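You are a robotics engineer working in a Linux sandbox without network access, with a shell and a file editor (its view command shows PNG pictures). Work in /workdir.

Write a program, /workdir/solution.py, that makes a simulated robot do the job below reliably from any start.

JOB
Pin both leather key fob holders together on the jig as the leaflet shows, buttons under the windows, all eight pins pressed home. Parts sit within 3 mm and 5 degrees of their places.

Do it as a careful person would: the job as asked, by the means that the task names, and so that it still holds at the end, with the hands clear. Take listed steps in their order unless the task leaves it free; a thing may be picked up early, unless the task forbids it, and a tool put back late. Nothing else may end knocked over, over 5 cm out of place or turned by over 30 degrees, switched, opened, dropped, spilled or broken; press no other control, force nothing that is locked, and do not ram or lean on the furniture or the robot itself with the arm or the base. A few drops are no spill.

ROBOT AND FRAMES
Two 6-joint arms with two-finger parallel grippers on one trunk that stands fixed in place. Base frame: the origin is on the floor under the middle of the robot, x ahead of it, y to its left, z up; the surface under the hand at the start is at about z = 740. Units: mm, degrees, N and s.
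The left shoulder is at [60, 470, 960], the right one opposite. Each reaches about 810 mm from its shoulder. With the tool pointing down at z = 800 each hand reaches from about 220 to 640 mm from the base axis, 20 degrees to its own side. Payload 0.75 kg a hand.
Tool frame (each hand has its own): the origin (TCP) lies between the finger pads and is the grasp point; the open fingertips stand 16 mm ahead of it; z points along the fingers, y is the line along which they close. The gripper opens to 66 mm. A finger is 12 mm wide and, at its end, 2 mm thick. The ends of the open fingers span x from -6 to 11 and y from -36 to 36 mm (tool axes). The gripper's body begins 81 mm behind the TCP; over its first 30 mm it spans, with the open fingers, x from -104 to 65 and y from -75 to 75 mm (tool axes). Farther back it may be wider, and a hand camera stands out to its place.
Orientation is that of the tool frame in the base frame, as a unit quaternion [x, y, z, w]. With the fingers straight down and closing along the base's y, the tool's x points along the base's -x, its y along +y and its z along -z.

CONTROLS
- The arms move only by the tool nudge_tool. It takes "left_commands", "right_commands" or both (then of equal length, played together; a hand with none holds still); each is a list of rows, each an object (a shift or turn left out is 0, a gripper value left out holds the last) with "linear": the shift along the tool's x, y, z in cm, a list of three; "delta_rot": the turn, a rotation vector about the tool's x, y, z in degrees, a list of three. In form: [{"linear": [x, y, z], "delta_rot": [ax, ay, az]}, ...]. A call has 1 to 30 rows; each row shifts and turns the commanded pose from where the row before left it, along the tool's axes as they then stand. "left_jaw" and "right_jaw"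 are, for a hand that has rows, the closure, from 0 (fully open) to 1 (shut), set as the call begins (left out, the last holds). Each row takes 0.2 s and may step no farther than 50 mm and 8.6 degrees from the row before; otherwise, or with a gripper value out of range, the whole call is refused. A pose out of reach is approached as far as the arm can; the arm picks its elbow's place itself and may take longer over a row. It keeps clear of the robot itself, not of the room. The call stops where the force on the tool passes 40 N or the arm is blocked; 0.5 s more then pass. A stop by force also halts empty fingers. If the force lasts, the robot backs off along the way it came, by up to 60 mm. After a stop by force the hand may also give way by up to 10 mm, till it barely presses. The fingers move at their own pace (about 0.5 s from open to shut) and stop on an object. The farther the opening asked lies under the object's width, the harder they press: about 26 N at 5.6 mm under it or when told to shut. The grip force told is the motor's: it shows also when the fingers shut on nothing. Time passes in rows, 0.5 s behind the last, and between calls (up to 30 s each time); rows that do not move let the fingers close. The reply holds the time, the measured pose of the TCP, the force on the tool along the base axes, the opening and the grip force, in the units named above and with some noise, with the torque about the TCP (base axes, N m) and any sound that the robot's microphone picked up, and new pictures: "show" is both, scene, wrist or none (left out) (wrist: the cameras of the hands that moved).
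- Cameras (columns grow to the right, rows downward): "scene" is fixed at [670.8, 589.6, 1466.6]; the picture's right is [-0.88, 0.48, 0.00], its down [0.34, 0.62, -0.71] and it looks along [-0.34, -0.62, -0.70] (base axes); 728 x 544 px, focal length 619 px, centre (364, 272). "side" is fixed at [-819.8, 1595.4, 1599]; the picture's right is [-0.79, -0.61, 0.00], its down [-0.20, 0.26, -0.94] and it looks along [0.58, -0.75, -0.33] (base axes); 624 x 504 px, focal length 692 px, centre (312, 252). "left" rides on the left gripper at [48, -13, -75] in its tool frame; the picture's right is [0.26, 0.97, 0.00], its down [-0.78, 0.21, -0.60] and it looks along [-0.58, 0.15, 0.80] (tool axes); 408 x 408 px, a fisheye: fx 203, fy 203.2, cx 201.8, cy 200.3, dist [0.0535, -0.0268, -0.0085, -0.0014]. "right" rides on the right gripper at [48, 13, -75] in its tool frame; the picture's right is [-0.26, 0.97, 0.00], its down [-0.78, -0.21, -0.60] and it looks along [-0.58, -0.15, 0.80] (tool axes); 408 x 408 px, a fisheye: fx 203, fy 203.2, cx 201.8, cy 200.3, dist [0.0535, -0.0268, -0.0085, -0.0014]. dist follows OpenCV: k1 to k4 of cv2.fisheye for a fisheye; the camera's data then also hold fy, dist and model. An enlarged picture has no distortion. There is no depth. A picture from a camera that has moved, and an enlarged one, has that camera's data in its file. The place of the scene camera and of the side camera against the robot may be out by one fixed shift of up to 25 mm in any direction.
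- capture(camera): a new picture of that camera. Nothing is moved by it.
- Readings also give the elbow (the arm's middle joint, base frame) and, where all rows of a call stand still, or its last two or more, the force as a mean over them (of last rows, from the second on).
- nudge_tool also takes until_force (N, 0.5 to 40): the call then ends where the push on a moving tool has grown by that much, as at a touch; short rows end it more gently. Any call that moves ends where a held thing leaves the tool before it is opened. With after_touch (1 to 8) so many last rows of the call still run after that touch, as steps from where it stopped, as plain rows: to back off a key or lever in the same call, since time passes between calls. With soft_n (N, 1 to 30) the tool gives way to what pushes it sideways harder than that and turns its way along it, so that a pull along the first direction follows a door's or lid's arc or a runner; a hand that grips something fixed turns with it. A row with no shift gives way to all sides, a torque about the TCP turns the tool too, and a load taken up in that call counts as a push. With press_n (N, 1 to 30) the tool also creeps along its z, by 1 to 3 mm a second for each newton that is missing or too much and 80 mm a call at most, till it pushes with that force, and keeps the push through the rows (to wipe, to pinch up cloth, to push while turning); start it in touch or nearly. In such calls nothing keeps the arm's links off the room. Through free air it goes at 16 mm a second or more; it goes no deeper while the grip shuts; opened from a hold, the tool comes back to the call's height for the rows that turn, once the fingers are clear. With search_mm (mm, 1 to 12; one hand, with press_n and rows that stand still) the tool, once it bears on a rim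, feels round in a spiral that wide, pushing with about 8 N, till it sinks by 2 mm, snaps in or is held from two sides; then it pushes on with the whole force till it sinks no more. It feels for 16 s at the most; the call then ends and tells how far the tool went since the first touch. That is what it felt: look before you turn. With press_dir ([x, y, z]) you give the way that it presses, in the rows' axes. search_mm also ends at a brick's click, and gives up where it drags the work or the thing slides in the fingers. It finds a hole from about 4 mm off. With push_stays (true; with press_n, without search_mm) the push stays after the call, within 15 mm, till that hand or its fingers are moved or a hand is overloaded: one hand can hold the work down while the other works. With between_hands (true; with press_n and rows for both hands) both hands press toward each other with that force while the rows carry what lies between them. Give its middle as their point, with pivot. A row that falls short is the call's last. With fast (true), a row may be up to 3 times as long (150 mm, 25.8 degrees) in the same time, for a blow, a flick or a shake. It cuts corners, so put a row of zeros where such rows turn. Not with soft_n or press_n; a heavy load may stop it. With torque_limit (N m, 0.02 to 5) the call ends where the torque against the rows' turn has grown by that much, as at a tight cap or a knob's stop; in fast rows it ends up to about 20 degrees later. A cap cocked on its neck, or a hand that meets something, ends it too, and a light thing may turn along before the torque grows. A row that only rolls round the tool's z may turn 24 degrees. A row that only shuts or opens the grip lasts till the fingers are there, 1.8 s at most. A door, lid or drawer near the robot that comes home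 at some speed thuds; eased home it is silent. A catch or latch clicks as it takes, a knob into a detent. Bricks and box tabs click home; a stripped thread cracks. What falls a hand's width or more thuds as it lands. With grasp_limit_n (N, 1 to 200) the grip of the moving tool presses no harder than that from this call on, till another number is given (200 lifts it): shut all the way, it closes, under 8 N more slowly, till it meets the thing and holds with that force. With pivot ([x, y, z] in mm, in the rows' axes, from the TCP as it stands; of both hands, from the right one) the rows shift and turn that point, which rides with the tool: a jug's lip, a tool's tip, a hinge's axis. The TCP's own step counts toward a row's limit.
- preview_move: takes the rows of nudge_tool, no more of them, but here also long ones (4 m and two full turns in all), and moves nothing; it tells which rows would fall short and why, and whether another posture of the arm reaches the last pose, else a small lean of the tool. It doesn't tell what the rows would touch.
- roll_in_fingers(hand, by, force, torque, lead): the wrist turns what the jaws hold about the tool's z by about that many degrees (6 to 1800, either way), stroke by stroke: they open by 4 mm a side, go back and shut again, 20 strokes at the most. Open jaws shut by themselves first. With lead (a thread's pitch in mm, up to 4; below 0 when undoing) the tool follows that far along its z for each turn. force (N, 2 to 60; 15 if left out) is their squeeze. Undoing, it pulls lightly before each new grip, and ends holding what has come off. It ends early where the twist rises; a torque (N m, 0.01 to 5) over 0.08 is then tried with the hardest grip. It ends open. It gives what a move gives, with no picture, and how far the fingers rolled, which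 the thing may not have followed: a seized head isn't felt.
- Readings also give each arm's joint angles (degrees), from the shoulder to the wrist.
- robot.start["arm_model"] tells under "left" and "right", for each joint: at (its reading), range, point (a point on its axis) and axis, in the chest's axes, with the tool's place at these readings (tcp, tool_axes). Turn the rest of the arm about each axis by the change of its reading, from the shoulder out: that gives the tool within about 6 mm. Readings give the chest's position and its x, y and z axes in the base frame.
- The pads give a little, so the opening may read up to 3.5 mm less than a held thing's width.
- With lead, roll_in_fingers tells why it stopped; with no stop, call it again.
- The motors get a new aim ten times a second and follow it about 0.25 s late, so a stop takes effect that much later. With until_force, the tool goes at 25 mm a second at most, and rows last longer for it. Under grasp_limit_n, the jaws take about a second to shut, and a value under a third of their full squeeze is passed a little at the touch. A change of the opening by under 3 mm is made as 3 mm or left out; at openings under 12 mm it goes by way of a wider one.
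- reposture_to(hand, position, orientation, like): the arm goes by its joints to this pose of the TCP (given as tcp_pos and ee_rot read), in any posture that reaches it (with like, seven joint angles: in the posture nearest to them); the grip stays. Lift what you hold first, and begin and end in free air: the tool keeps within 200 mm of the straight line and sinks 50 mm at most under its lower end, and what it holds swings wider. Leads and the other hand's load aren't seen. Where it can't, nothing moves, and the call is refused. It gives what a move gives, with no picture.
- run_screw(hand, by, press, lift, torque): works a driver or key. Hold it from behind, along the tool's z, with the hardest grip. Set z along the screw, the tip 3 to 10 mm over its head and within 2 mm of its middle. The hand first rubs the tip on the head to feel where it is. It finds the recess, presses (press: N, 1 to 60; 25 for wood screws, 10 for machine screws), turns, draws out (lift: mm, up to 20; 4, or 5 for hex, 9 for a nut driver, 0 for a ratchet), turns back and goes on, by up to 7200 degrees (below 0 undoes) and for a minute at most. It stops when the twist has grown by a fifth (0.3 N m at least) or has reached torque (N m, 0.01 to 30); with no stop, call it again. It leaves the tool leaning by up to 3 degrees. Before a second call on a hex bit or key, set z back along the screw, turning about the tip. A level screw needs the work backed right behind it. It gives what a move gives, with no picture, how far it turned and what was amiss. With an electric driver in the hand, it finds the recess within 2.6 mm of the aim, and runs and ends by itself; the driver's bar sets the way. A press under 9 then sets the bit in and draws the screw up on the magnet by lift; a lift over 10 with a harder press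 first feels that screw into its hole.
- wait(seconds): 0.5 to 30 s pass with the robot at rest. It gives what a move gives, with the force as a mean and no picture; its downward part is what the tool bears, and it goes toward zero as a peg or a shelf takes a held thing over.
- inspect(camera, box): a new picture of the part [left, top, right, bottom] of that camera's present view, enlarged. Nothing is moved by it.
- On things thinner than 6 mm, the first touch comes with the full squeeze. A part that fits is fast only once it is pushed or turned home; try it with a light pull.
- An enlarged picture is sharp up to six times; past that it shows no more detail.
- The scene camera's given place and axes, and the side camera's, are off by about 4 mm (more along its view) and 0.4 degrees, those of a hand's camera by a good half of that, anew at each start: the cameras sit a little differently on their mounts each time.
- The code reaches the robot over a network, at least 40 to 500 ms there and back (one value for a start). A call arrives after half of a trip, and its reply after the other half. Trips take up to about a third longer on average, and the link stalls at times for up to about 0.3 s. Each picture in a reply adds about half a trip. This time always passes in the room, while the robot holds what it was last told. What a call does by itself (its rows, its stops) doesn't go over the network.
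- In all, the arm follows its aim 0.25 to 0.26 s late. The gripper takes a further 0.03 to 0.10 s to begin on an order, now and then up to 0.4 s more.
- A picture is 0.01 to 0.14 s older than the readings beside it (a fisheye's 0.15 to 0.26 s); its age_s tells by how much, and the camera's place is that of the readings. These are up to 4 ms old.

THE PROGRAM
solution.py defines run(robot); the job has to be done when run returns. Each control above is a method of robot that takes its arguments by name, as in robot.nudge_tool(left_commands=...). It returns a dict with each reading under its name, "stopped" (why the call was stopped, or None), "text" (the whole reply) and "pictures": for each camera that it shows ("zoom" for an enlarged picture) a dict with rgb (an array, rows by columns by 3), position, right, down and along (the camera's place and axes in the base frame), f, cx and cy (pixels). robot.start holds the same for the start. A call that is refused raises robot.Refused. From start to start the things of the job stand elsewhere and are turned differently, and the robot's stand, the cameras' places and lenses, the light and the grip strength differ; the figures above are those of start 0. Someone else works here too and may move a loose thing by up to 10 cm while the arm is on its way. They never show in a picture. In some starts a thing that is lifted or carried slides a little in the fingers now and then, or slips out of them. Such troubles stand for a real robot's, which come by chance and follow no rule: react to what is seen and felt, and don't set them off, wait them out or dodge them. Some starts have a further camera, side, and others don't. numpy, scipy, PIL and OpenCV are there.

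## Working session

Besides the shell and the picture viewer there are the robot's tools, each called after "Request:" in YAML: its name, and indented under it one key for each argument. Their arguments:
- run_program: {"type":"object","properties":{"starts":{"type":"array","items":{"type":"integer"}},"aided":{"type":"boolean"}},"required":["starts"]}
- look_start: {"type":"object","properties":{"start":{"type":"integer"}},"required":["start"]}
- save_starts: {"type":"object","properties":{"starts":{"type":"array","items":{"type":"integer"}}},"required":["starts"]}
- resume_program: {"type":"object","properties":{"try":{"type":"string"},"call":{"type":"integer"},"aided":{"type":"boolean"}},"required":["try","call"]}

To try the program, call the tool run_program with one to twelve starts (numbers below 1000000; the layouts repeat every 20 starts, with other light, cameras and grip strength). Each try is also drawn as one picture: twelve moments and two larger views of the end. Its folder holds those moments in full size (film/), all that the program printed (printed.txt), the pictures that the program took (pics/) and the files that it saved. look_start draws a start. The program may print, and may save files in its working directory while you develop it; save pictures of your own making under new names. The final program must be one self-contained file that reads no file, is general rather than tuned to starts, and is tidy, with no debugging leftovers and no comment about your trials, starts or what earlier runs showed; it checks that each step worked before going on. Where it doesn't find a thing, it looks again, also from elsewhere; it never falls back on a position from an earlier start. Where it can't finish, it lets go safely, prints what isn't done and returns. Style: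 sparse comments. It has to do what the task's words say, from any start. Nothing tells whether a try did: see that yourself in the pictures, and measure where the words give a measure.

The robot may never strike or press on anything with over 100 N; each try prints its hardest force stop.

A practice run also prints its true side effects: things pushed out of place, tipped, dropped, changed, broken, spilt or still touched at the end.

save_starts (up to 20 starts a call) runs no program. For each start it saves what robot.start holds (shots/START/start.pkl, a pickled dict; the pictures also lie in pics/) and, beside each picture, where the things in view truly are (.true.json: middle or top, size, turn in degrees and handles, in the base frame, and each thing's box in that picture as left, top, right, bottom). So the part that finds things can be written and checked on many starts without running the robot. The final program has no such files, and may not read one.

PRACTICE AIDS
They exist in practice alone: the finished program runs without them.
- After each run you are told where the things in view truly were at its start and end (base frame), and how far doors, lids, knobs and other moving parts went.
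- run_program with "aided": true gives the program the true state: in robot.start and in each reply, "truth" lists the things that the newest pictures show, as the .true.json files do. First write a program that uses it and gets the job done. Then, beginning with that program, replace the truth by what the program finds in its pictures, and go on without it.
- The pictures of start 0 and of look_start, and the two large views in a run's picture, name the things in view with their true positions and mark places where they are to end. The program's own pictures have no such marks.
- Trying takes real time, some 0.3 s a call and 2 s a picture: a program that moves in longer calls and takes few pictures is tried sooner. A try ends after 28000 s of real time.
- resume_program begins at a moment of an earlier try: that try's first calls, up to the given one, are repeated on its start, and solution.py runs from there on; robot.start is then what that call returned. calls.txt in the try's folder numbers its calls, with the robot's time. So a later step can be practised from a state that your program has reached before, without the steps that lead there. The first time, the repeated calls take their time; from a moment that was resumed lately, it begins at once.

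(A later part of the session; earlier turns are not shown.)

```bash
cd /workdir; for s in 6 9 10 14 16; do echo == $s; grep -B5 'hand was held up' runs/036_start$s/dbg.txt | cut -c1-170; done
```

```text
== 6
[242]     sharp [ 0.3   0.06  0.47 -0.01 -0.04  0.02] 0.99/126
[242] RESULT black remote [-0.3   0.45 -0.52  0.31  0.21  0.01] 0.98/355 o042_result.jpg
[242] PICK left blue remote at [114.4  49.5 760.5] rot [ 0.4  0.4 50.2] head -40 tilt 34 camz -0.6 yz -0.0 w 58.0 open 66.0 cost 27.89 last False
[245]     reg left [ 0.07  0.62 -1.22 -0.1   0.16  0.12] 0.88/180 
[246]     spy [ 1.    0.71  0.71  0.12 -0.44  0.33] ['0.82/274'] o043_spy.jpg
[249] TROUBLE Trying again: the left hand was held up.
--
[692] INSERT (1, 36.5, -21.5) 0 head 10 tilt 60 camz 0.9 yz 0.0
[696]     reg right [ 0.45  0.19  0.36 -0.   -0.08  0.05] 0.88/218 
[697]     hold [ 0.2  -0.01 -0.01  0.04  0.67 -0.1 ] 0.83/87 gap 10.4 
[697]     sharp [ 0.07 -0.02  0.14 -0.01 -0.02 -0.  ] 0.95/35
[697]     track [-0.06 -0.18  0.   -0.   -0.   -0.7 ] off [ 0.11  0.2  -0.32  0.03 -0.13 -0.91] 0.78/95 o089_track.jpg
[699] TROUBLE Trying again: the right hand was held up.
--
[763] INSERT (-1, 36.5, -21.5) 0 head -30 tilt 60 camz 0.9 yz -0.0
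[767]     reg left [ 0.19  0.03 -0.55  0.04  0.02 -0.03] 0.83/176 
[768]     hold [ 0.46 -0.07 -0.32  0.25  0.11  0.56] 0.85/87 gap 10.4 
[768]     sharp [ 0.17 -0.25  0.3  -0.06 -0.   -0.03] 0.96/72
[768]     track [ 0.35  1.31 -0.    0.    0.    1.01] off [ 0.36  0.3  -0.13 -0.04  0.1  -1.16] 0.95/111 o095_track.jpg
[769] TROUBLE Trying again: the left hand was held up.
--
[865]     spy [ 0.55 -0.68 -1.03 -2.53 -0.12  6.07] ['0.66/97'] o105_spy.jpg
[869]     sink () [ 1.83 -1.45 11.41] -> [ 1.29 -0.55 -0.53] 3 calls
[874]     sink () [ 0.62 -4.    5.08] -> [0.08 0.51 0.68] 4 calls
[876]     reg right [ 0.06 -0.09 -0.05  0.    0.03 -0.05] 0.68/130 
[877]     spy [-0.38 -1.18  1.1  -7.55  3.06 -0.67] ['0.89/119'] o106_spy.jpg
[881] TROUBLE Trying again: the right hand was held up.
== 9
[595]     reg right [ 0.05 -0.37 -0.39 -0.01  0.07 -0.05] 0.64/225 
[596] RESULT pin [-0.24 -0.05  6.57] lean 0.51 0.92/80 o079_pin.jpg
[596] PICK right brass pin at [ 106.7 -363.7  758.1] head 20 pitch -0.0 head 20 tilt 30 camz -0.5 yz -0.0 w 12.2 open 23.0 cost 2.43 last True
[600]     reg right [-0.25  0.36  0.2   0.11  0.01 -0.05] 0.98/102 
[601]     spy [-0.48  1.58  0.24 -0.21  0.56  0.83] ['0.79/115'] o080_spy.jpg
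[603] TROUBLE Trying again: the right hand was held up.
--
[1497]       push 14.98 [ 0.01 -1.32  2.57] dF [ 4.  3. 13.]
[1498]       push 0 [1.11 0.67 2.96] dF [-3. -6. -0.]
[1498]   PUSHED 2.57
[1499] PRESS (1, 36.5, -21.5)
[1502]     reg right [-0.25  0.01  0.53  0.02  0.03 -0.08] 0.77/254 
[1508] TROUBLE Trying again: the right hand was held up.
== 10
[1112] DRAG ['brass pin at [ 126.2 -179.7  746.1] head -101 pitch 0.3']
[1115]     reg right [ 0.21 -0.11  0.15 -0.05 -0.05  0.09] 0.67/183 
[1116]     spy [-0.17 -0.53 -0.07  0.09 -0.02 -0.38] ['0.70/95'] o128_spy.jpg
[1117]     jaws 0 0.0 21.0
[1122] DRAGGED ['brass pin at [ 126.  -180.2  746. ] head -101 pitch 0.2'] right head -13 tilt 20 camz 0.3 yz -0.0
[1122] TROUBLE Trying again: the right hand was held up.
[1124] DRAG ['brass pin at [ 126.  -180.2  746. ] head -101 pitch 0.2']
[1127]     reg right [ 0.01 -0.2   0.75 -0.05 -0.01 -0.01] 0.98/104 
[1128]     spy [ 0.82  0.15 -0.18 -0.24  0.04 -0.97] ['0.74/119'] o129_spy.jpg
[1129]     jaws 0 0.0 23.5
[1131] DRAGGED ['brass pin at [ 126.8 -180.   745.8] head -102 pitch 0.5'] right head -13 tilt 20 camz -0.3 yz 0.0
[1131] TROUBLE Trying again: the right hand was held up.
--
[1136]     reg right [ 0.52 -0.58  0.31 -0.01 -0.07 -0.06] 0.93/78 
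[1137]     spy [-0.37 -0.4   0.06 -0.2   0.05  0.61] ['0.80/138'] o130_spy.jpg
[1138]     jaws 0 0.0 23.5
[1139]     sink () [3.25 2.44 8.27] -> [-2.42  0.19 -2.21] 1 calls
[1141] DRAGGED ['brass pin at [ 126.4 -180.4  745.9] head -101 pitch 0.7'] right head 31 tilt 20 camz -0.3 yz 0.0
[1141] TROUBLE Trying again: the right hand was held up.
[1143] DRAG ['brass pin at [ 126.4 -180.4  745.9] head -101 pitch 0.7']
[1146]     reg right [ 0.65 -0.23  0.8   0.07 -0.1  -0.11] 0.73/199 
[1147]     spy [-0.44  0.07 -0.07  0.19 -0.03  0.44] ['0.75/139'] o131_spy.jpg
[1148]     jaws 0 0.0 23.4
[1150] DRAGGED ['brass pin at [ 126.  -180.4  745.8] head -101 pitch 0.5'] right head 44 tilt 21 camz 0.4 yz 0.0
[1150] TROUBLE Trying again: the right hand was held up.
[1152] DRAG ['brass pin at [ 126.  -180.4  745.8] head -101 pitch 0.5']
[1156]     reg right [ 0.49 -0.18  0.5  -0.02 -0.1   0.06] 0.81/100 
[1157]     spy [ 0.05  0.18 -0.08  0.09 -0.02 -0.11] ['0.70/102'] o132_spy.jpg
[1158]     jaws 0 0.0 23.3
[1160] DRAGGED ['brass pin at [ 126.1 -180.2  745.7] head -101 pitch 0.4'] right head 1 tilt 21 camz 0.4 yz -0.0
[1160] TROUBLE Trying again: the right hand was held up.
== 14
[172]     sink (0,) [-1.02  0.73  4.3 ] -> [-1.11  0.58 -0.18] 2 calls
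[173]     jaws 23.0 23.4 0.0
[174] PICK left tan plain shell at [ 35. 155. 765.] rot [0. 0. 0.] head 0 tilt 45 camz 0.7 yz 0.0 w 58.0 open 66.0 cost 8.45 last True
[179]     reg left [-0.03  0.41 -0.86  0.02  0.06 -0.01] 0.77/395 
[180]     spy [ 0.54  0.19 -0.2   0.27  0.23 -0.04] ['0.96/538'] o041_spy.jpg
[181] TROUBLE Trying again: the left hand was held up.
--
[454]       push 0.0 [0.7  0.05 8.55] dF [-1.  2.  2.]
[455]       push 1.5 [1.15 0.12 7.34] dF [-0.  1.  2.]
[456]       push 1.5 [0.38 1.03 4.51] dF [0. 0. 1.]
[457]       push 1.5 [0.02 1.81 0.12] dF [-4.  8.  2.]
[457]   PUSHED 0.12
[460] TROUBLE Trying again: the left hand was held up.
--
[1360]       push 6.23 [0.3  0.08 3.66] dF [-4. -3.  9.]
[1361]       push 0 [1.01 0.69 4.04] dF [-3. -2.  3.]
[1361]   PUSHED 3.49
[1362] PRESS (-1, 36.5, 21.5)
[1365]     reg right [-0.36 -0.2   0.51 -0.01  0.06 -0.04] 0.68/268 
[1371] TROUBLE Trying again: the right hand was held up.
[1373] PRESS (-1, 36.5, 21.5)
[1377]     reg right [-0.57 -0.16  0.25 -0.1   0.05  0.15] 0.66/262 
[1378] TROUBLE Trying again: the right hand was held up.
--
[1424]       push 6.23 [-1.44  0.    3.07] dF [-6. -6.  2.]
[1425]       push 0 [ 0.48  1.21 10.06] dF [-7. -6. -1.]
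[1425]   PUSHED 2.63
[1426] PRESS (1, -36.5, 21.5)
[1429]     reg right [ 0.09 -0.51  0.54 -0.08 -0.03  0.02] 0.83/226 
[1430] TROUBLE Trying again: the right hand was held up.
--
[1452]       push 10.42 [-0.53  0.59  3.12] dF [ 4.  6. 12.]
[1453]       push 0 [-0.21  1.06  3.74] dF [-2. -3.  2.]
[1453]   PUSHED 3.12
[1454] PRESS (1, 36.5, -21.5)
[1457]     reg right [-0.48  0.13  0.39 -0.03  0.04 -0.  ] 0.85/196 
[1461] TROUBLE Trying again: the right hand was held up.
--
[1480]       push 6.23 [-0.96 -0.68  4.05] dF [-7. -5.  2.]
[1481]       push 0 [ 2.19  1.65 14.59] dF [-7. -5.  0.]
[1481]   PUSHED 4.6
[1482] PRESS (1, 36.5, 21.5)
[1485]     reg right [-0.    0.03  0.22  0.03  0.01 -0.01] 0.98/180 
[1486] TROUBLE Trying again: the right hand was held up.
== 16
[1233]       push 6.23 [0.08 0.38 3.67] dF [1. 1. 8.]
[1234]       push 0 [0.36 0.48 3.95] dF [-0.  0.  1.]
[1234]   PUSHED 3.14
[1235] PRESS (1, -36.5, -21.5)
[1239]     reg right [-0.3   0.05  0.08 -0.02 -0.01 -0.03] 0.87/464 
[1241] TROUBLE Trying again: the right hand was held up.
```

```bash
cd /workdir; for s in 6 9 10 14 16; do echo == $s; grep -E 'RESULT .*(shell|welt|remote)|INSERT|track|pin was held|RESULT pin' runs/036_start$s/dbg.txt | sed -e 's/track \[[^]]*\]/track/' -e 's/o[0-9]*_[a-z]*.jpg//' | awk '/INSERT/{n++} n<=6' | cut -c1-130; done; head -5 runs/036_start9/calls.txt | cut -c1-300
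```

```text
== 6
[130] RESULT tan plain shell [ 0.18  0.48 -0.26  0.76  0.18  0.29] 0.91/535 
[185] RESULT green plain shell [ 0.57  0.09 -0.29 -0.24  0.1  -0.02] 0.89/510 
[242] RESULT black remote [-0.3   0.45 -0.52  0.31  0.21  0.01] 0.98/355 
[331] RESULT blue remote [ 0.75  0.48 -0.05 -1.33 -0.   -0.2 ] 0.96/338 
[389] RESULT brown welt [ 0.39 -0.11 -0.14  0.52 -0.33  0.27] 0.93/484 
[436] RESULT brown welt [ 0.56 -0.29 -0.15 -0.01 -0.28 -0.08] 0.83/425 
[472] RESULT tan window shell [ 0.48  1.83  0.31  0.5  -0.53 -0.3 ] 0.85/396 
[527] RESULT tan window shell [ 0.44  1.13 -0.32  0.03 -0.13 -0.02] 0.79/415 
[574] RESULT green window shell [-0.66 -0.29 -0.13 -0.04  0.1  -0.41] 0.93/440 
[593] INSERT (1, 36.5, 21.5) 0 head -71 tilt 59 camz 0.9 yz 0.0
[597]     track off [ 0.22  0.41 -0.32  0.03 -0.13 -0.25] 0.92/124 
[602]     track off [ 0.16  0.38 -0.32  0.03 -0.13 -0.22] 0.82/141 
[618] RESULT pin [0.21 0.16 4.88] lean 0.77 0.52/45 
[637] INSERT (-1, 36.5, 21.5) 0 head 10 tilt 60 camz 0.9 yz 0.0
[642]     track off [-0.01 -0.81 -0.13 -0.04  0.1  -1.95] 0.88/105 
[656]     track off [ 0.01 -1.02 -0.13 -0.04  0.1  -2.17] 0.88/119 
[674] RESULT pin [-0.01 -0.91  5.64] lean 0.7 0.80/70 
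[692] INSERT (1, 36.5, -21.5) 0 head 10 tilt 60 camz 0.9 yz 0.0
[697]     track off [ 0.11  0.2  -0.32  0.03 -0.13 -0.91] 0.78/95 
[701] INSERT (1, 36.5, -21.5) 1 head 90 tilt 59 camz 0.9 yz 0.0
[706]     track off [ 0.32  0.29 -0.32  0.03 -0.13 -0.89] 0.91/154 
[716]     track off [ 0.4   0.16 -0.32  0.03 -0.13 -0.82] 0.78/165 
[733] RESULT pin [ 0.31 -0.23  4.92] lean 0.46 0.72/62 
[763] INSERT (-1, 36.5, -21.5) 0 head -30 tilt 60 camz 0.9 yz -0.0
[768]     track off [ 0.36  0.3  -0.13 -0.04  0.1  -1.16] 0.95/111 
[771] INSERT (-1, 36.5, -21.5) 1 head -31 tilt 60 camz 0.9 yz 0.0
[775]     track off [ 0.41  0.33 -0.13 -0.04  0.1  -1.11] 0.98/118 
[783]     track off [ 0.46  0.36 -0.13 -0.04  0.1  -1.09] 0.91/101 
[802] RESULT pin [-0.16  0.09  6.  ] lean 0.44 0.90/82 
== 9
[170] RESULT tan plain shell [-0.61  0.91 -0.02  0.59  0.5  -0.14] 0.79/449 
[206] RESULT green plain shell [ 0.63 -0.36 -0.04 -0.24 -0.11  0.04] 0.96/540 
[252] RESULT black remote [-0.3   0.03 -0.73  0.08 -0.03  0.47] 0.91/324 
[289] RESULT blue remote [-0.37  0.32  0.65  0.13 -0.47  0.5 ] 0.98/355 
[350] RESULT brown welt [ 0.89  0.62 -0.12  0.27  0.16  0.13] 0.74/394 
[404] RESULT brown welt [ 0.61  0.28  0.15  0.12 -0.1   0.23] 0.77/382 
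[446] RESULT tan window shell [ 0.12  2.56  0.24  0.26 -0.49 -0.1 ] 0.80/404 
[487] RESULT tan window shell [ 0.78 -0.28  0.15 -0.43 -0.66  0.34] 0.84/419 
[527] RESULT green window shell [-0.44 -0.38  0.03  0.17  0.29  0.19] 0.91/440 
[548] INSERT (1, 36.5, 21.5) 0 head 20 tilt 60 camz 0.9 yz -0.0
[553]     track off [ 0.96 -0.17  0.15 -0.43 -0.66  0.11] 0.77/84 
[560]     track off [ 0.78 -0.09  0.15 -0.43 -0.66 -0.03] 0.75/80 
[567] TROUBLE Trying again: the pin was held up 2 mm into its hole.
[569] INSERT (1, 36.5, 21.5) 1 head 19 tilt 59 camz 0.9 yz 0.0
[573]     track off [ 0.9  -0.43  0.15 -0.43 -0.66 -0.87] 0.83/91 
[578]     track off [ 0.87 -0.42  0.15 -0.43 -0.66 -0.93] 0.79/85 
[596] RESULT pin [-0.24 -0.05  6.57] lean 0.51 0.92/80 
[629] INSERT (-1, 36.5, 21.5) 0 head -0 tilt 58 camz 0.9 yz -0.0
[634]     track off [ 0.11 -0.33  0.03  0.18  0.28 -3.72] 0.86/67 
[640]     track off [ 0.2  -0.39  0.03  0.18  0.28 -3.77] 0.82/98 
[648] TROUBLE Trying again: the pin was held up 1 mm into its hole.
[650] INSERT (-1, 36.5, 21.5) 1 head 69 tilt 58 camz 0.8 yz 0.0
[656]     track off [ 0.48  0.5   0.03  0.17  0.29 -2.54] 0.72/74 
[673]     track off [ 0.53  0.05  0.03  0.17  0.29 -2.21] 0.74/65 
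[681] TROUBLE Trying again: the pin was held up 2 mm into its hole.
[683] INSERT (-1, 36.5, 21.5) 2 head 109 tilt 58 camz 0.8 yz 0.0
[687]     track off [ 1.52  1.26  0.03  0.17  0.29 -2.11] 0.58/61 
[696]     track off [ 1.32  1.62  0.03  0.17  0.29 -2.62] 0.74/82 
[704] TROUBLE Trying again: the pin was held up 2 mm into its hole.
[706] INSERT (-1, 36.5, 21.5) 3 head -1 tilt 58 camz 0.9 yz 0.0
[712]     track off [ 1.99  1.57  0.03  0.17  0.29 -2.01] 0.86/89 
[721]     track off [ 1.93  1.42  0.03  0.17  0.29 -2.06] 0.85/98 
[732] TROUBLE Trying again: the pin was held up 2 mm into its hole.
[756] RESULT green window shell [ 1.57  1.19  0.22  0.11 -0.58 -0.35] 0.90/420 
[789] RESULT blue remote [1.06 0.7  0.63 0.16 0.11 0.5 ] 0.85/303 
[832] RESULT green window shell [0.3  0.32 0.25 0.11 0.16 0.01] 0.88/430 
== 10
[92] RESULT tan plain shell [-0.49  0.89 -0.25  0.63  0.33  0.06] 0.90/527 
[143] RESULT green plain shell [-0.54 -0.96 -0.36 -0.22  0.16  0.21] 0.94/548 
[180] RESULT black remote [ 0.01  0.35 -0.22  0.04 -0.29 -0.01] 0.91/329 
[220] RESULT blue remote [-0.86 -0.27 -0.25  0.12 -0.66  0.03] 0.81/296 
[290] RESULT brown welt [ 0.38  0.4  -0.29  0.3  -0.06 -0.1 ] 0.84/435 
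[348] RESULT brown welt [ 0.31 -0.98 -0.23  0.23 -0.1   0.08] 0.83/419 
[385] RESULT tan window shell [ 0.16  1.2   0.6   0.22 -0.99  0.27] 0.94/448 
[429] RESULT green window shell [-0.07  0.14 -0.13  0.21  0.18  0.11] 0.91/397 
[456] INSERT (1, 36.5, 21.5) 0 head -70 tilt 58 camz 0.9 yz 0.0
[461]     track off [-0.1   2.15  0.6   0.22 -0.99  0.59] 0.81/106 
[469]     track off [ 0.1   2.53  0.6   0.21 -0.99 -0.03] 0.71/120 
[486]     track off [ 0.21  2.6   0.6   0.21 -0.99 -0.13] 0.65/109 
[504]     track off [ 0.25  2.54  0.6   0.21 -0.99  0.1 ] 0.60/101 
[512] TROUBLE Trying again: the pin was held up 2 mm into its hole.
[514] INSERT (1, 36.5, 21.5) 1 head -19 tilt 59 camz 0.9 yz -0.0
[520]     track off [-0.18  0.81  0.6   0.2  -0.99 -1.37] 0.77/108 
[536]     track off [-1.11  1.47  0.6   0.21 -0.99 -0.2 ] 0.49/56 
[544]     track off [-1.22  1.47  0.6   0.21 -0.99 -0.18] 0.46/49 
[553] TROUBLE Trying again: the pin was held up 2 mm into its hole.
[555] INSERT (1, 36.5, 21.5) 2 head 20 tilt 58 camz 0.8 yz -0.0
[559]     track off [-1.04  0.42  0.6   0.21 -0.99 -0.32] 0.77/97 
[573]     track off [-1.23  0.48  0.6   0.21 -0.99 -0.43] 0.74/86 
[580]     track off [-1.08  0.23  0.6   0.21 -0.99 -0.08] 0.72/76 
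[598] RESULT pin [-0.55 -0.2   5.04] lean 0.7 0.97/86 
[615] INSERT (-1, 36.5, 21.5) 0 head -0 tilt 59 camz 0.9 yz 0.0
[620]     track off [ 0.46 -0.03 -0.13  0.21  0.17 -0.49] 0.98/115 
[626]     track off [ 0.52 -0.16 -0.13  0.21  0.17 -0.58] 0.97/122 
[644] RESULT pin [-0.55 -1.15  6.16] lean 1.67 0.93/80 
[660] INSERT (1, 36.5, -21.5) 0 head 10 tilt 60 camz 0.9 yz -0.0
[665]     track off [-0.64 -0.3   0.6   0.22 -0.99  0.53] 0.73/88 
[671]     track off [-0.61 -0.14  0.6   0.22 -0.99  0.2 ] 0.65/87 
[689] RESULT pin [-0.55  0.04  5.32] lean 0.8 0.95/83 
[738] INSERT (-1, 36.5, -21.5) 0 head 0 tilt 59 camz 0.9 yz -0.0
[743]     track off [ 0.33 -0.15 -0.13  0.21  0.18 -0.25] 0.83/102 
[758]     track off [ 0.29 -0.25 -0.13  0.21  0.18 -0.26] 0.87/97 
[775] RESULT pin [-0.12 -0.64  6.07] lean 0.42 0.90/81 
== 14
[221] RESULT tan plain shell [ 0.33  0.46 -1.16  0.04 -0.51 -0.03] 0.80/273 
[293] RESULT green plain shell [ 1.13 -0.02  1.59 -0.26 -2.95  0.31] 0.94/545 
[331] RESULT green plain shell [ 0.31  0.31 -0.56  0.35  0.31  0.03] 0.92/510 
[369] RESULT black remote [-0.89 -0.16 -0.79  0.03  0.39 -0.03] 0.88/312 
[405] RESULT blue remote [-0.3   0.46  0.64 -0.12 -0.4   0.11] 0.92/328 
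[500] RESULT brown welt [ 0.39  0.4  -0.18  0.29  0.23  0.01] 0.78/418 
[554] RESULT brown welt [ 0.44  0.29 -0.33 -0.11  0.34  0.28] 0.80/410 
[605] RESULT tan window shell [ 0.25  0.08 -0.47 -0.3   0.01  0.47] 0.86/189 
[642] RESULT green window shell [ 1.04  0.52 -0.42 -0.09  0.21 -0.01] 0.90/418 
[661] INSERT (1, 36.5, 21.5) 0 head 20 tilt 60 camz 0.9 yz 0.0
[666]     track off [ 0.47  0.72 -0.47 -0.3   0.01  0.67] 0.81/67 
[676]     track off [ 0.66  0.75 -0.47 -0.3   0.01  0.71] 0.78/69 
[684] TROUBLE Trying again: the pin was held up 2 mm into its hole.
[686] INSERT (1, 36.5, 21.5) 1 head 20 tilt 59 camz 0.9 yz 0.0
[690]     track off [-0.34 -0.31 -0.47 -0.3   0.01  0.21] 0.70/61 
[696]     track off [-0.17 -0.39 -0.47 -0.3   0.01  0.41] 0.67/60 
[710] RESULT pin [-0.45  0.01  6.04] lean 0.52 0.94/83 
[727] INSERT (-1, 36.5, 21.5) 0 head -0 tilt 60 camz 0.9 yz -0.0
[732]     track off [ 1.3   0.43 -0.42 -0.09  0.21 -0.37] 0.99/100 
[738]     track off [ 1.34  0.38 -0.42 -0.09  0.21 -0.38] 1.00/90 
[757] RESULT pin [-0.63 -0.1   5.32] lean 1.14 0.92/81 
[774] INSERT (1, 36.5, -21.5) 0 head 10 tilt 60 camz 0.9 yz -0.0
[779]     track off [ 0.95 -0.27 -0.47 -0.3   0.01  1.1 ] 0.90/63 
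[787]     track off [ 1.05 -0.36 -0.47 -0.3   0.01  1.23] 0.73/49 
[804] RESULT pin [-0.4   0.01  6.68] lean 0.73 0.89/79 
[874] INSERT (-1, 36.5, -21.5) 0 head 0 tilt 58 camz 0.8 yz 0.0
[879]     track off [ 0.38  0.8  -0.42 -0.09  0.21  0.24] 0.86/64 
[886]     track off [ 0.    0.58 -0.42 -0.09  0.21  0.67] 0.85/50 
[902] RESULT pin [-0.36  0.28  6.83] lean 0.62 0.93/83 
[977] INSERT (1, -36.5, 21.5) 0 head 20 tilt 60 camz 0.9 yz 0.0
[982]     track off [ 0.71  0.54 -0.47 -0.3   0.01  0.15] 0.76/107 
[988]     track off [ 0.65  0.49 -0.47 -0.3   0.01  0.02] 0.76/118 
[1006] RESULT pin [-0.58 -0.17  5.17] lean 1.48 0.91/82 
== 16
[122] RESULT tan plain shell [ 0.45  0.05 -0.03  0.73  0.29 -0.22] 0.85/454 
[168] RESULT green plain shell [ 1.23 -0.03  1.79 -0.14 -2.82  0.26] 0.91/528 
[218] RESULT green plain shell [-0.25 -0.11 -0.39  0.23  0.2   0.44] 0.91/460 
[277] RESULT black remote [-0.37 -0.   -0.98  0.2  -0.21 -0.1 ] 0.88/313 
[318] RESULT blue remote [-0.21 -1.01  0.38 -0.1   0.79 -0.04] 0.84/258 
[365] RESULT brown welt [ 0.02  0.27 -0.22  0.2  -0.17  0.12] 0.81/425 
[416] RESULT brown welt [ 0.33 -0.13 -0.18 -0.25  0.11  0.01] 0.80/385 
[465] RESULT tan window shell [ 0.33  0.09  0.08  0.26 -0.47 -0.1 ] 0.85/419 
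[505] RESULT green window shell [ 0.55 -0.33  0.02  0.2   0.24  0.2 ] 0.88/410 
[528] INSERT (1, 36.5, 21.5) 0 head -71 tilt 60 camz 0.9 yz 0.0
[533]     track off [ 0.33  0.09  0.08  0.26 -0.47 -0.02] 0.59/72 
[548]     track off [-0.04  0.65  0.08  0.26 -0.47  0.11] 0.69/105 
[563] RESULT pin [0.29 0.24 5.23] lean 1.0 0.74/65 
[581] INSERT (-1, 36.5, 21.5) 0 head 10 tilt 59 camz 0.9 yz -0.0
[586]     track off [ 0.53 -0.39  0.02  0.2   0.24 -0.13] 0.95/116 
[592]     track off [ 0.57 -0.35  0.02  0.2   0.24 -0.05] 0.98/129 
[609] RESULT pin [-0.28 -0.8   6.9 ] lean 1.1 0.97/86 
[627] INSERT (1, 36.5, -21.5) 0 head 10 tilt 59 camz 0.9 yz 0.0
[633]     track off [-0.28  0.38  0.08  0.26 -0.47  0.18] 0.86/94 
[660]     track off [-0.42  0.24  0.08  0.26 -0.47  0.07] 0.68/67 
[681] RESULT pin [-0.47  0.04  5.31] lean 0.44 0.94/85 
[747] INSERT (-1, 36.5, -21.5) 0 head -0 tilt 58 camz 0.8 yz 0.0
[752]     track off [ 0.43 -1.15  0.02  0.2   0.24  0.69] 0.88/74 
[759]     track off [ 0.44 -1.35  0.02  0.2   0.24  0.43] 0.83/62 
[777] RESULT pin [-0.3  -0.69  5.81] lean 0.67 0.86/75 
[852] INSERT (1, -36.5, 21.5) 0 head -20 tilt 59 camz 0.9 yz -0.0
[857]     track off [-0.18  0.48  0.08  0.27 -0.47  0.72] 0.73/196 
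[877]     track off [-0.13  0.57  0.08  0.27 -0.47  0.87] 0.71/155 
[895] RESULT pin [ 0.06 -0.39  5.38] lean 0.81 0.77/69 
[954] INSERT (-1, -36.5, 21.5) 0 head 20 tilt 60 camz 0.9 yz 0.0
[959]     track off [ 0.19 -0.69  0.02  0.2   0.24 -0.22] 0.83/142 
[965]     track off [ 0.13 -0.69  0.02  0.2   0.24 -0.24] 0.85/139 
[983] RESULT pin [-0.4  -0.6   5.51] lean 0.51 0.86/73 
1 3.2 s nudge_tool
2 6.4 s nudge_tool
3 6.5 s capture
4 13.8 s nudge_tool
5 15.6 s nudge_tool
```

```bash
cd /workdir; grep -l search_mm dev/* runs/*/solution.py 2>/dev/null | head; show(){ echo "=== $@"; awk -v a=$2 -v b=$3 '{n=substr($1,2,length($1)-2)+0; if(n>=a&&n<=b)print}' runs/036_start$1/dbg.txt | cut -c1-170; }; show 6 1268 1284; show 6 453 472; show 9 427 446; show 10 365 385; show 9 1243 1346
```

```text
runs/028_start1/solution.py
=== 6 1268 1284
[1268] PRESS (1, -36.5, 21.5)
[1271]     reg left [-0.16 -0.3  -0.05 -0.07  0.03  0.06] 0.69/398 
[1277]     sink () [ 0.85  1.05 13.04] -> [ 0.28 -0.86  0.33] 6 calls
[1278]       push 0.0 [ 0.86 -1.14  8.7 ] dF [-0.  0.  4.]
[1279]       push 3.0 [ 0.94 -1.3   8.09] dF [ 1. -1.  8.]
[1280]       push 6.45 [ 0.5  -0.91  7.8 ] dF [ 2. -2.  8.]
[1281]       push 10.42 [ 0.34 -0.66  6.71] dF [ 2. -2. 10.]
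[1282]   !! None ['heard: snap']
[1282]       push 10.42 [ 0.13 -0.22  4.42] dF [ 2. -2. 10.]
[1283]       push 0 [ 0.06 -0.28  4.51] dF [-4.  6.  1.]
[1283]   PUSHED 4.42
[1284] PRESS (1, 36.5, -21.5)
=== 6 453 472
[453] LAY tan window shell head -2 tilt 20 camz 0.3 yz 0.0
[456]     reg left [ 0.54  0.4   0.44 -0.02 -0.01  0.08] 0.82/318 
[457]     hold [-0.14  0.03  0.04  0.01  0.01  0.16] 0.87/334 gap 40.3 o064_hold.jpg
[457]     sharp [ 0.27  0.15 -0.25 -0.04  0.04  0.01] 0.96/299
[461]     sink () [ 3.16 -0.52 15.01] -> [ 0.06 -0.06  0.63] 4 calls
[463]     reg left [-0.3   0.04  0.26  0.05  0.03 -0.03] 0.91/353 
[464]     hold [ 0.01 -0.03 -0.11 -0.02 -0.12  0.07] 0.91/355 gap 40.3 o065_hold.jpg
[464]     sharp [ 0.12  0.21 -0.17 -0.01  0.05  0.01] 0.97/286
[464]    steered [0.76 9.27] [-0.27 -0.39  0.33]
[465]       push 0.0 [-0.74  0.5   5.57] dF [-0.  0.  0.]
[466]       push 0.0 [-0.99  1.28  1.24] dF [-2.  2.  0.]
[467]       push 0.0 [ 0.1   0.66 -0.41] dF [-2.  2.  3.]
[467]   PUSHED -0.41
[468]     jaws 50.0 50.4 0.1
[471]     reg left [ 0.07 -0.24  0.44 -0.01 -0.11  0.04] 0.85/435 
[472]     sharp [ 0.38  0.24  0.37  0.01 -0.03  0.03] 0.93/211
[472] RESULT tan window shell [ 0.48  1.83  0.31  0.5  -0.53 -0.3 ] 0.85/396 o066_result.jpg
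[472] TROUBLE Trying again: the tan window shell does not sit right.
=== 9 427 446
[427] LAY tan window shell head -0 tilt 41 camz 0.7 yz 0.0
[430]     reg left [ 0.2   0.1   0.15  0.   -0.03  0.02] 0.84/329 
[431]     hold [-0.09  0.02  0.16 -0.18  0.21  0.22] 0.65/238 gap 40.3 o060_hold.jpg
[431]     sharp [0.05 0.16 0.05 0.   0.04 0.02] 0.72/247
[435]     sink () [ 0.08  0.51 11.87] -> [ 0.18 -0.13 -0.33] 4 calls
[437]     reg left [ 0.2  -0.02  0.11 -0.03 -0.03 -0.  ] 0.84/346 
[438]     hold [-0.02  0.01  0.02 -0.05  0.04 -0.04] 0.85/308 gap 40.3 o061_hold.jpg
[438]     sharp [ 0.02  0.22 -0.04  0.05  0.03  0.01] 0.80/215
[438]    steered [0.33 8.39] [ 0.42 -0.13 -0.05]
[439]       push 0.0 [0.11 0.72 4.46] dF [-2.  4.  0.]
[440]       push 0.0 [0.35 0.18 2.48] dF [-1.  2.  0.]
[441]       push 0.0 [0.24 0.25 0.29] dF [-1.  2.  0.]
[441]   PUSHED 0.29
[442]     jaws 50.0 50.4 0.1
[445]     reg left [-0.26 -0.33 -0.12 -0.03 -0.02 -0.03] 0.81/384 
[446]     sharp [0.06 0.27 0.1  0.04 0.01 0.04] 0.91/197
[446] RESULT tan window shell [ 0.12  2.56  0.24  0.26 -0.49 -0.1 ] 0.80/404 o062_result.jpg
[446] TROUBLE Trying again: the tan window shell does not sit right.
=== 10 365 385
[365] LAY tan window shell head -1 tilt 20 camz 0.3 yz 0.0
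[368]     reg left [ 0.19  0.1   0.13  0.01 -0.02 -0.04] 0.80/307 
[369]     hold [ 0.4   0.02 -0.03 -0.03  0.15 -0.02] 0.84/307 gap 40.4 o059_hold.jpg
[369]     sharp [ 0.42  0.12 -0.14 -0.07  0.06 -0.03] 0.88/251
[372]     sink () [ 0.58  0.86 11.93] -> [ 0.75 -0.08  0.52] 3 calls
[374]     reg left [ 0.01  0.27  0.17  0.06 -0.    0.01] 0.87/341 
[375]     hold [-0.   -0.01 -0.11 -0.02 -0.01  0.02] 0.90/322 gap 40.4 o060_hold.jpg
[375]     sharp [ 0.27  0.11 -0.06 -0.06  0.04  0.02] 0.89/267
[375]    steered [1.19 9.83] [ 0.54 -0.    0.28]
[376]       push 0.0 [0.92 0.47 6.85] dF [ 5. -7.  0.]
[377]       push 0.0 [ 1.09 -0.08  6.37] dF [ 4. -6.  0.]
[378]       push 1.5 [0.35 0.74 4.35] dF [ 5. -7.  1.]
[379]       push 1.5 [0.29 0.72 2.08] dF [ 4. -6.  1.]
[380]       push 1.5 [ 0.77  0.56 -0.29] dF [ 3. -5.  3.]
[380]   PUSHED -0.29
[381]     jaws 50.0 50.4 0.0
[384]     reg left [-0.14 -0.34 -0.    0.02 -0.04 -0.05] 0.88/430 
[385]     sharp [0.24 0.32 0.   0.01 0.01 0.08] 0.83/173
[385] RESULT tan window shell [ 0.16  1.2   0.6   0.22 -0.99  0.27] 0.94/448 o061_result.jpg
[385] PICK right green window shell at [  35. -331.  759.] rot [0. 0. 0.] head -0 tilt 5 camz -0.1 yz 0.0 w 41.5 open 50.0 cost 1.23 last True
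=== 9 1243 1346
[1243] RESULT pin [-0.71 -0.44  6.7 ] lean 1.34 0.81/71 o137_pin.jpg
[1243] DRAG ['brass pin at [-145.8  328.4  758. ] head 72 pitch 0.0']
[1248]     reg left [-0.02 -0.07  0.23 -0.05 -0.06  0.05] 0.94/180 
[1249]     spy [ 1.32 -0.5  -0.    0.08 -0.03 -3.63] ['0.54/82', '0.54/82', '0.51/78', '0.42/49', '0.33/31'] o138_spy.jpg
[1250]     jaws 0 0.0 20.4
[1257]     sink () [-8.3   0.51 20.46] -> [ 0.15 -0.81  1.85] 7 calls
[1264]     sink () [ 0.15 -0.81  1.85] -> [ 0.24 -0.9   1.85] 7 calls
[1267]     sink () [-0.94  1.53  9.09] -> [-2.27  1.42 -0.54] 2 calls
[1275]     sink () [ 0.19  0.19 11.16] -> [ 0.51 -0.13  2.67] 7 calls
[1276]       trim 2.5 [ 0.61 -0.22  5.44]
[1277]       trim 2.5 [ 0.62 -0.24  5.43]
[1278]       trim 2.5 [ 3.38 -1.64  1.74]
[1279]       trim 2.5 [ 3.12 -0.87  0.89]
[1280]       trim 2.5 [ 2.18 -0.68  0.96]
[1282]     jaws 40 40.0 0.1
[1284]     reg left [-0.24 -0.01 -0.04 -0.01  0.02  0.  ] 0.94/177 
[1285]     spy [-2.39  1.66 -0.11  0.05 -0.03  3.91] ['0.62/89', '0.57/84', '0.56/83', '0.56/80', '0.59/86'] o139_spy.jpg
[1285] DRAGGED ['brass pin at [-146.9  329.6  757.9] head 72 pitch 0.2'] left head 163 tilt 10 camz 0.2 yz 0.0
[1285] PICK left brass pin at [-146.9  329.6  757.9] head 72 pitch 0.2 head 59 tilt 39 camz -0.6 yz -0.2 w 12.2 open 17.0 cost 16.92 last True
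[1289]     reg left [-0.78  0.22 -0.48 -0.04  0.1   0.23] 0.94/177 
[1290]     spy [-0.52 -0.25  0.08 -0.34  0.12 -0.45] ['0.74/104'] o140_spy.jpg
[1290] TROUBLE Trying again: the brass pin has shifted.
[1292] PICK left brass pin at [-147.4  329.3  758. ] head 71 pitch -0.2 head 48 tilt 24 camz 0.4 yz 0.2 w 12.2 open 17.0 cost 21.79 last False
[1296]     reg left [ 0.19  0.2  -0.01  0.01 -0.01  0.06] 0.96/190 
[1297]     spy [ 0.28 -0.69 -0.09 -0.02  0.01  0.16] ['0.68/104'] o141_spy.jpg
[1300]     sink () [ 1.2   1.61 11.32] -> [-0.2   1.08 -0.37] 3 calls
[1302]     reg left [ 0.06  0.27 -0.09  0.03  0.02  0.03] 0.94/191 
[1303]     spy [-0.08 -0.04 -0.17 -0.14  0.05 -2.71] ['0.55/87', '0.51/79'] o142_spy.jpg
[1307]     sink () [-0.95  0.12 11.92] -> [-1.39  2.32 -1.09] 3 calls
[1311]     sink () [-1.19  0.87 11.44] -> [-0.8   1.19  0.  ] 3 calls
[1316]     sink () [ 1.15 -0.12 12.56] -> [ 0.13 -0.46 -0.1 ] 4 calls
[1318]     reg left [-0.04  0.09  0.11  0.   -0.01  0.07] 0.95/198 
[1319]     spy [ 0.17 -0.11 -0.38 -0.23  0.09 -0.03] ['0.58/93', '0.59/93'] o143_spy.jpg
[1319]    steered [ 0.25 22.22] [ 0.33 -0.42 -0.13]
[1324]     sink (0,) [-0.2  -0.11 21.92] -> [-0.54  0.18  1.22] 5 calls
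[1334]     home_in [-0.54  0.18  1.52] -> [-0.38  0.08  1.4 ] 10 calls False
[1335]     jaws 0 10.4 30.0
[1336] STOP brass pin [-135.  160.  758.] head 59 tilt 22 camz 0.4 yz 0.0
[1339]     reg left [ 0.22  0.16  0.13  0.05 -0.07  0.03] 0.75/199 
[1340]     hold [-0.03  0.14  0.77 -0.26  0.48  0.26] 0.90/133 gap 10.4 o144_hold.jpg
[1342]     sink () [1.13 0.99 6.29] -> [1.02 0.63 0.79] 2 calls
[1344]     sink (0,) [1.02 0.63 5.19] -> [ 0.22  0.76 -0.22] 2 calls
[1345]     jaws 17.0 17.4 0.1
[1346] PICK right brass pin at [-134.8  160.8  758.1] head 59 pitch 1.0 head 59 tilt 31 camz -0.5 yz -0.0 w 12.2 open 23.0 cost 0.72 last True
```

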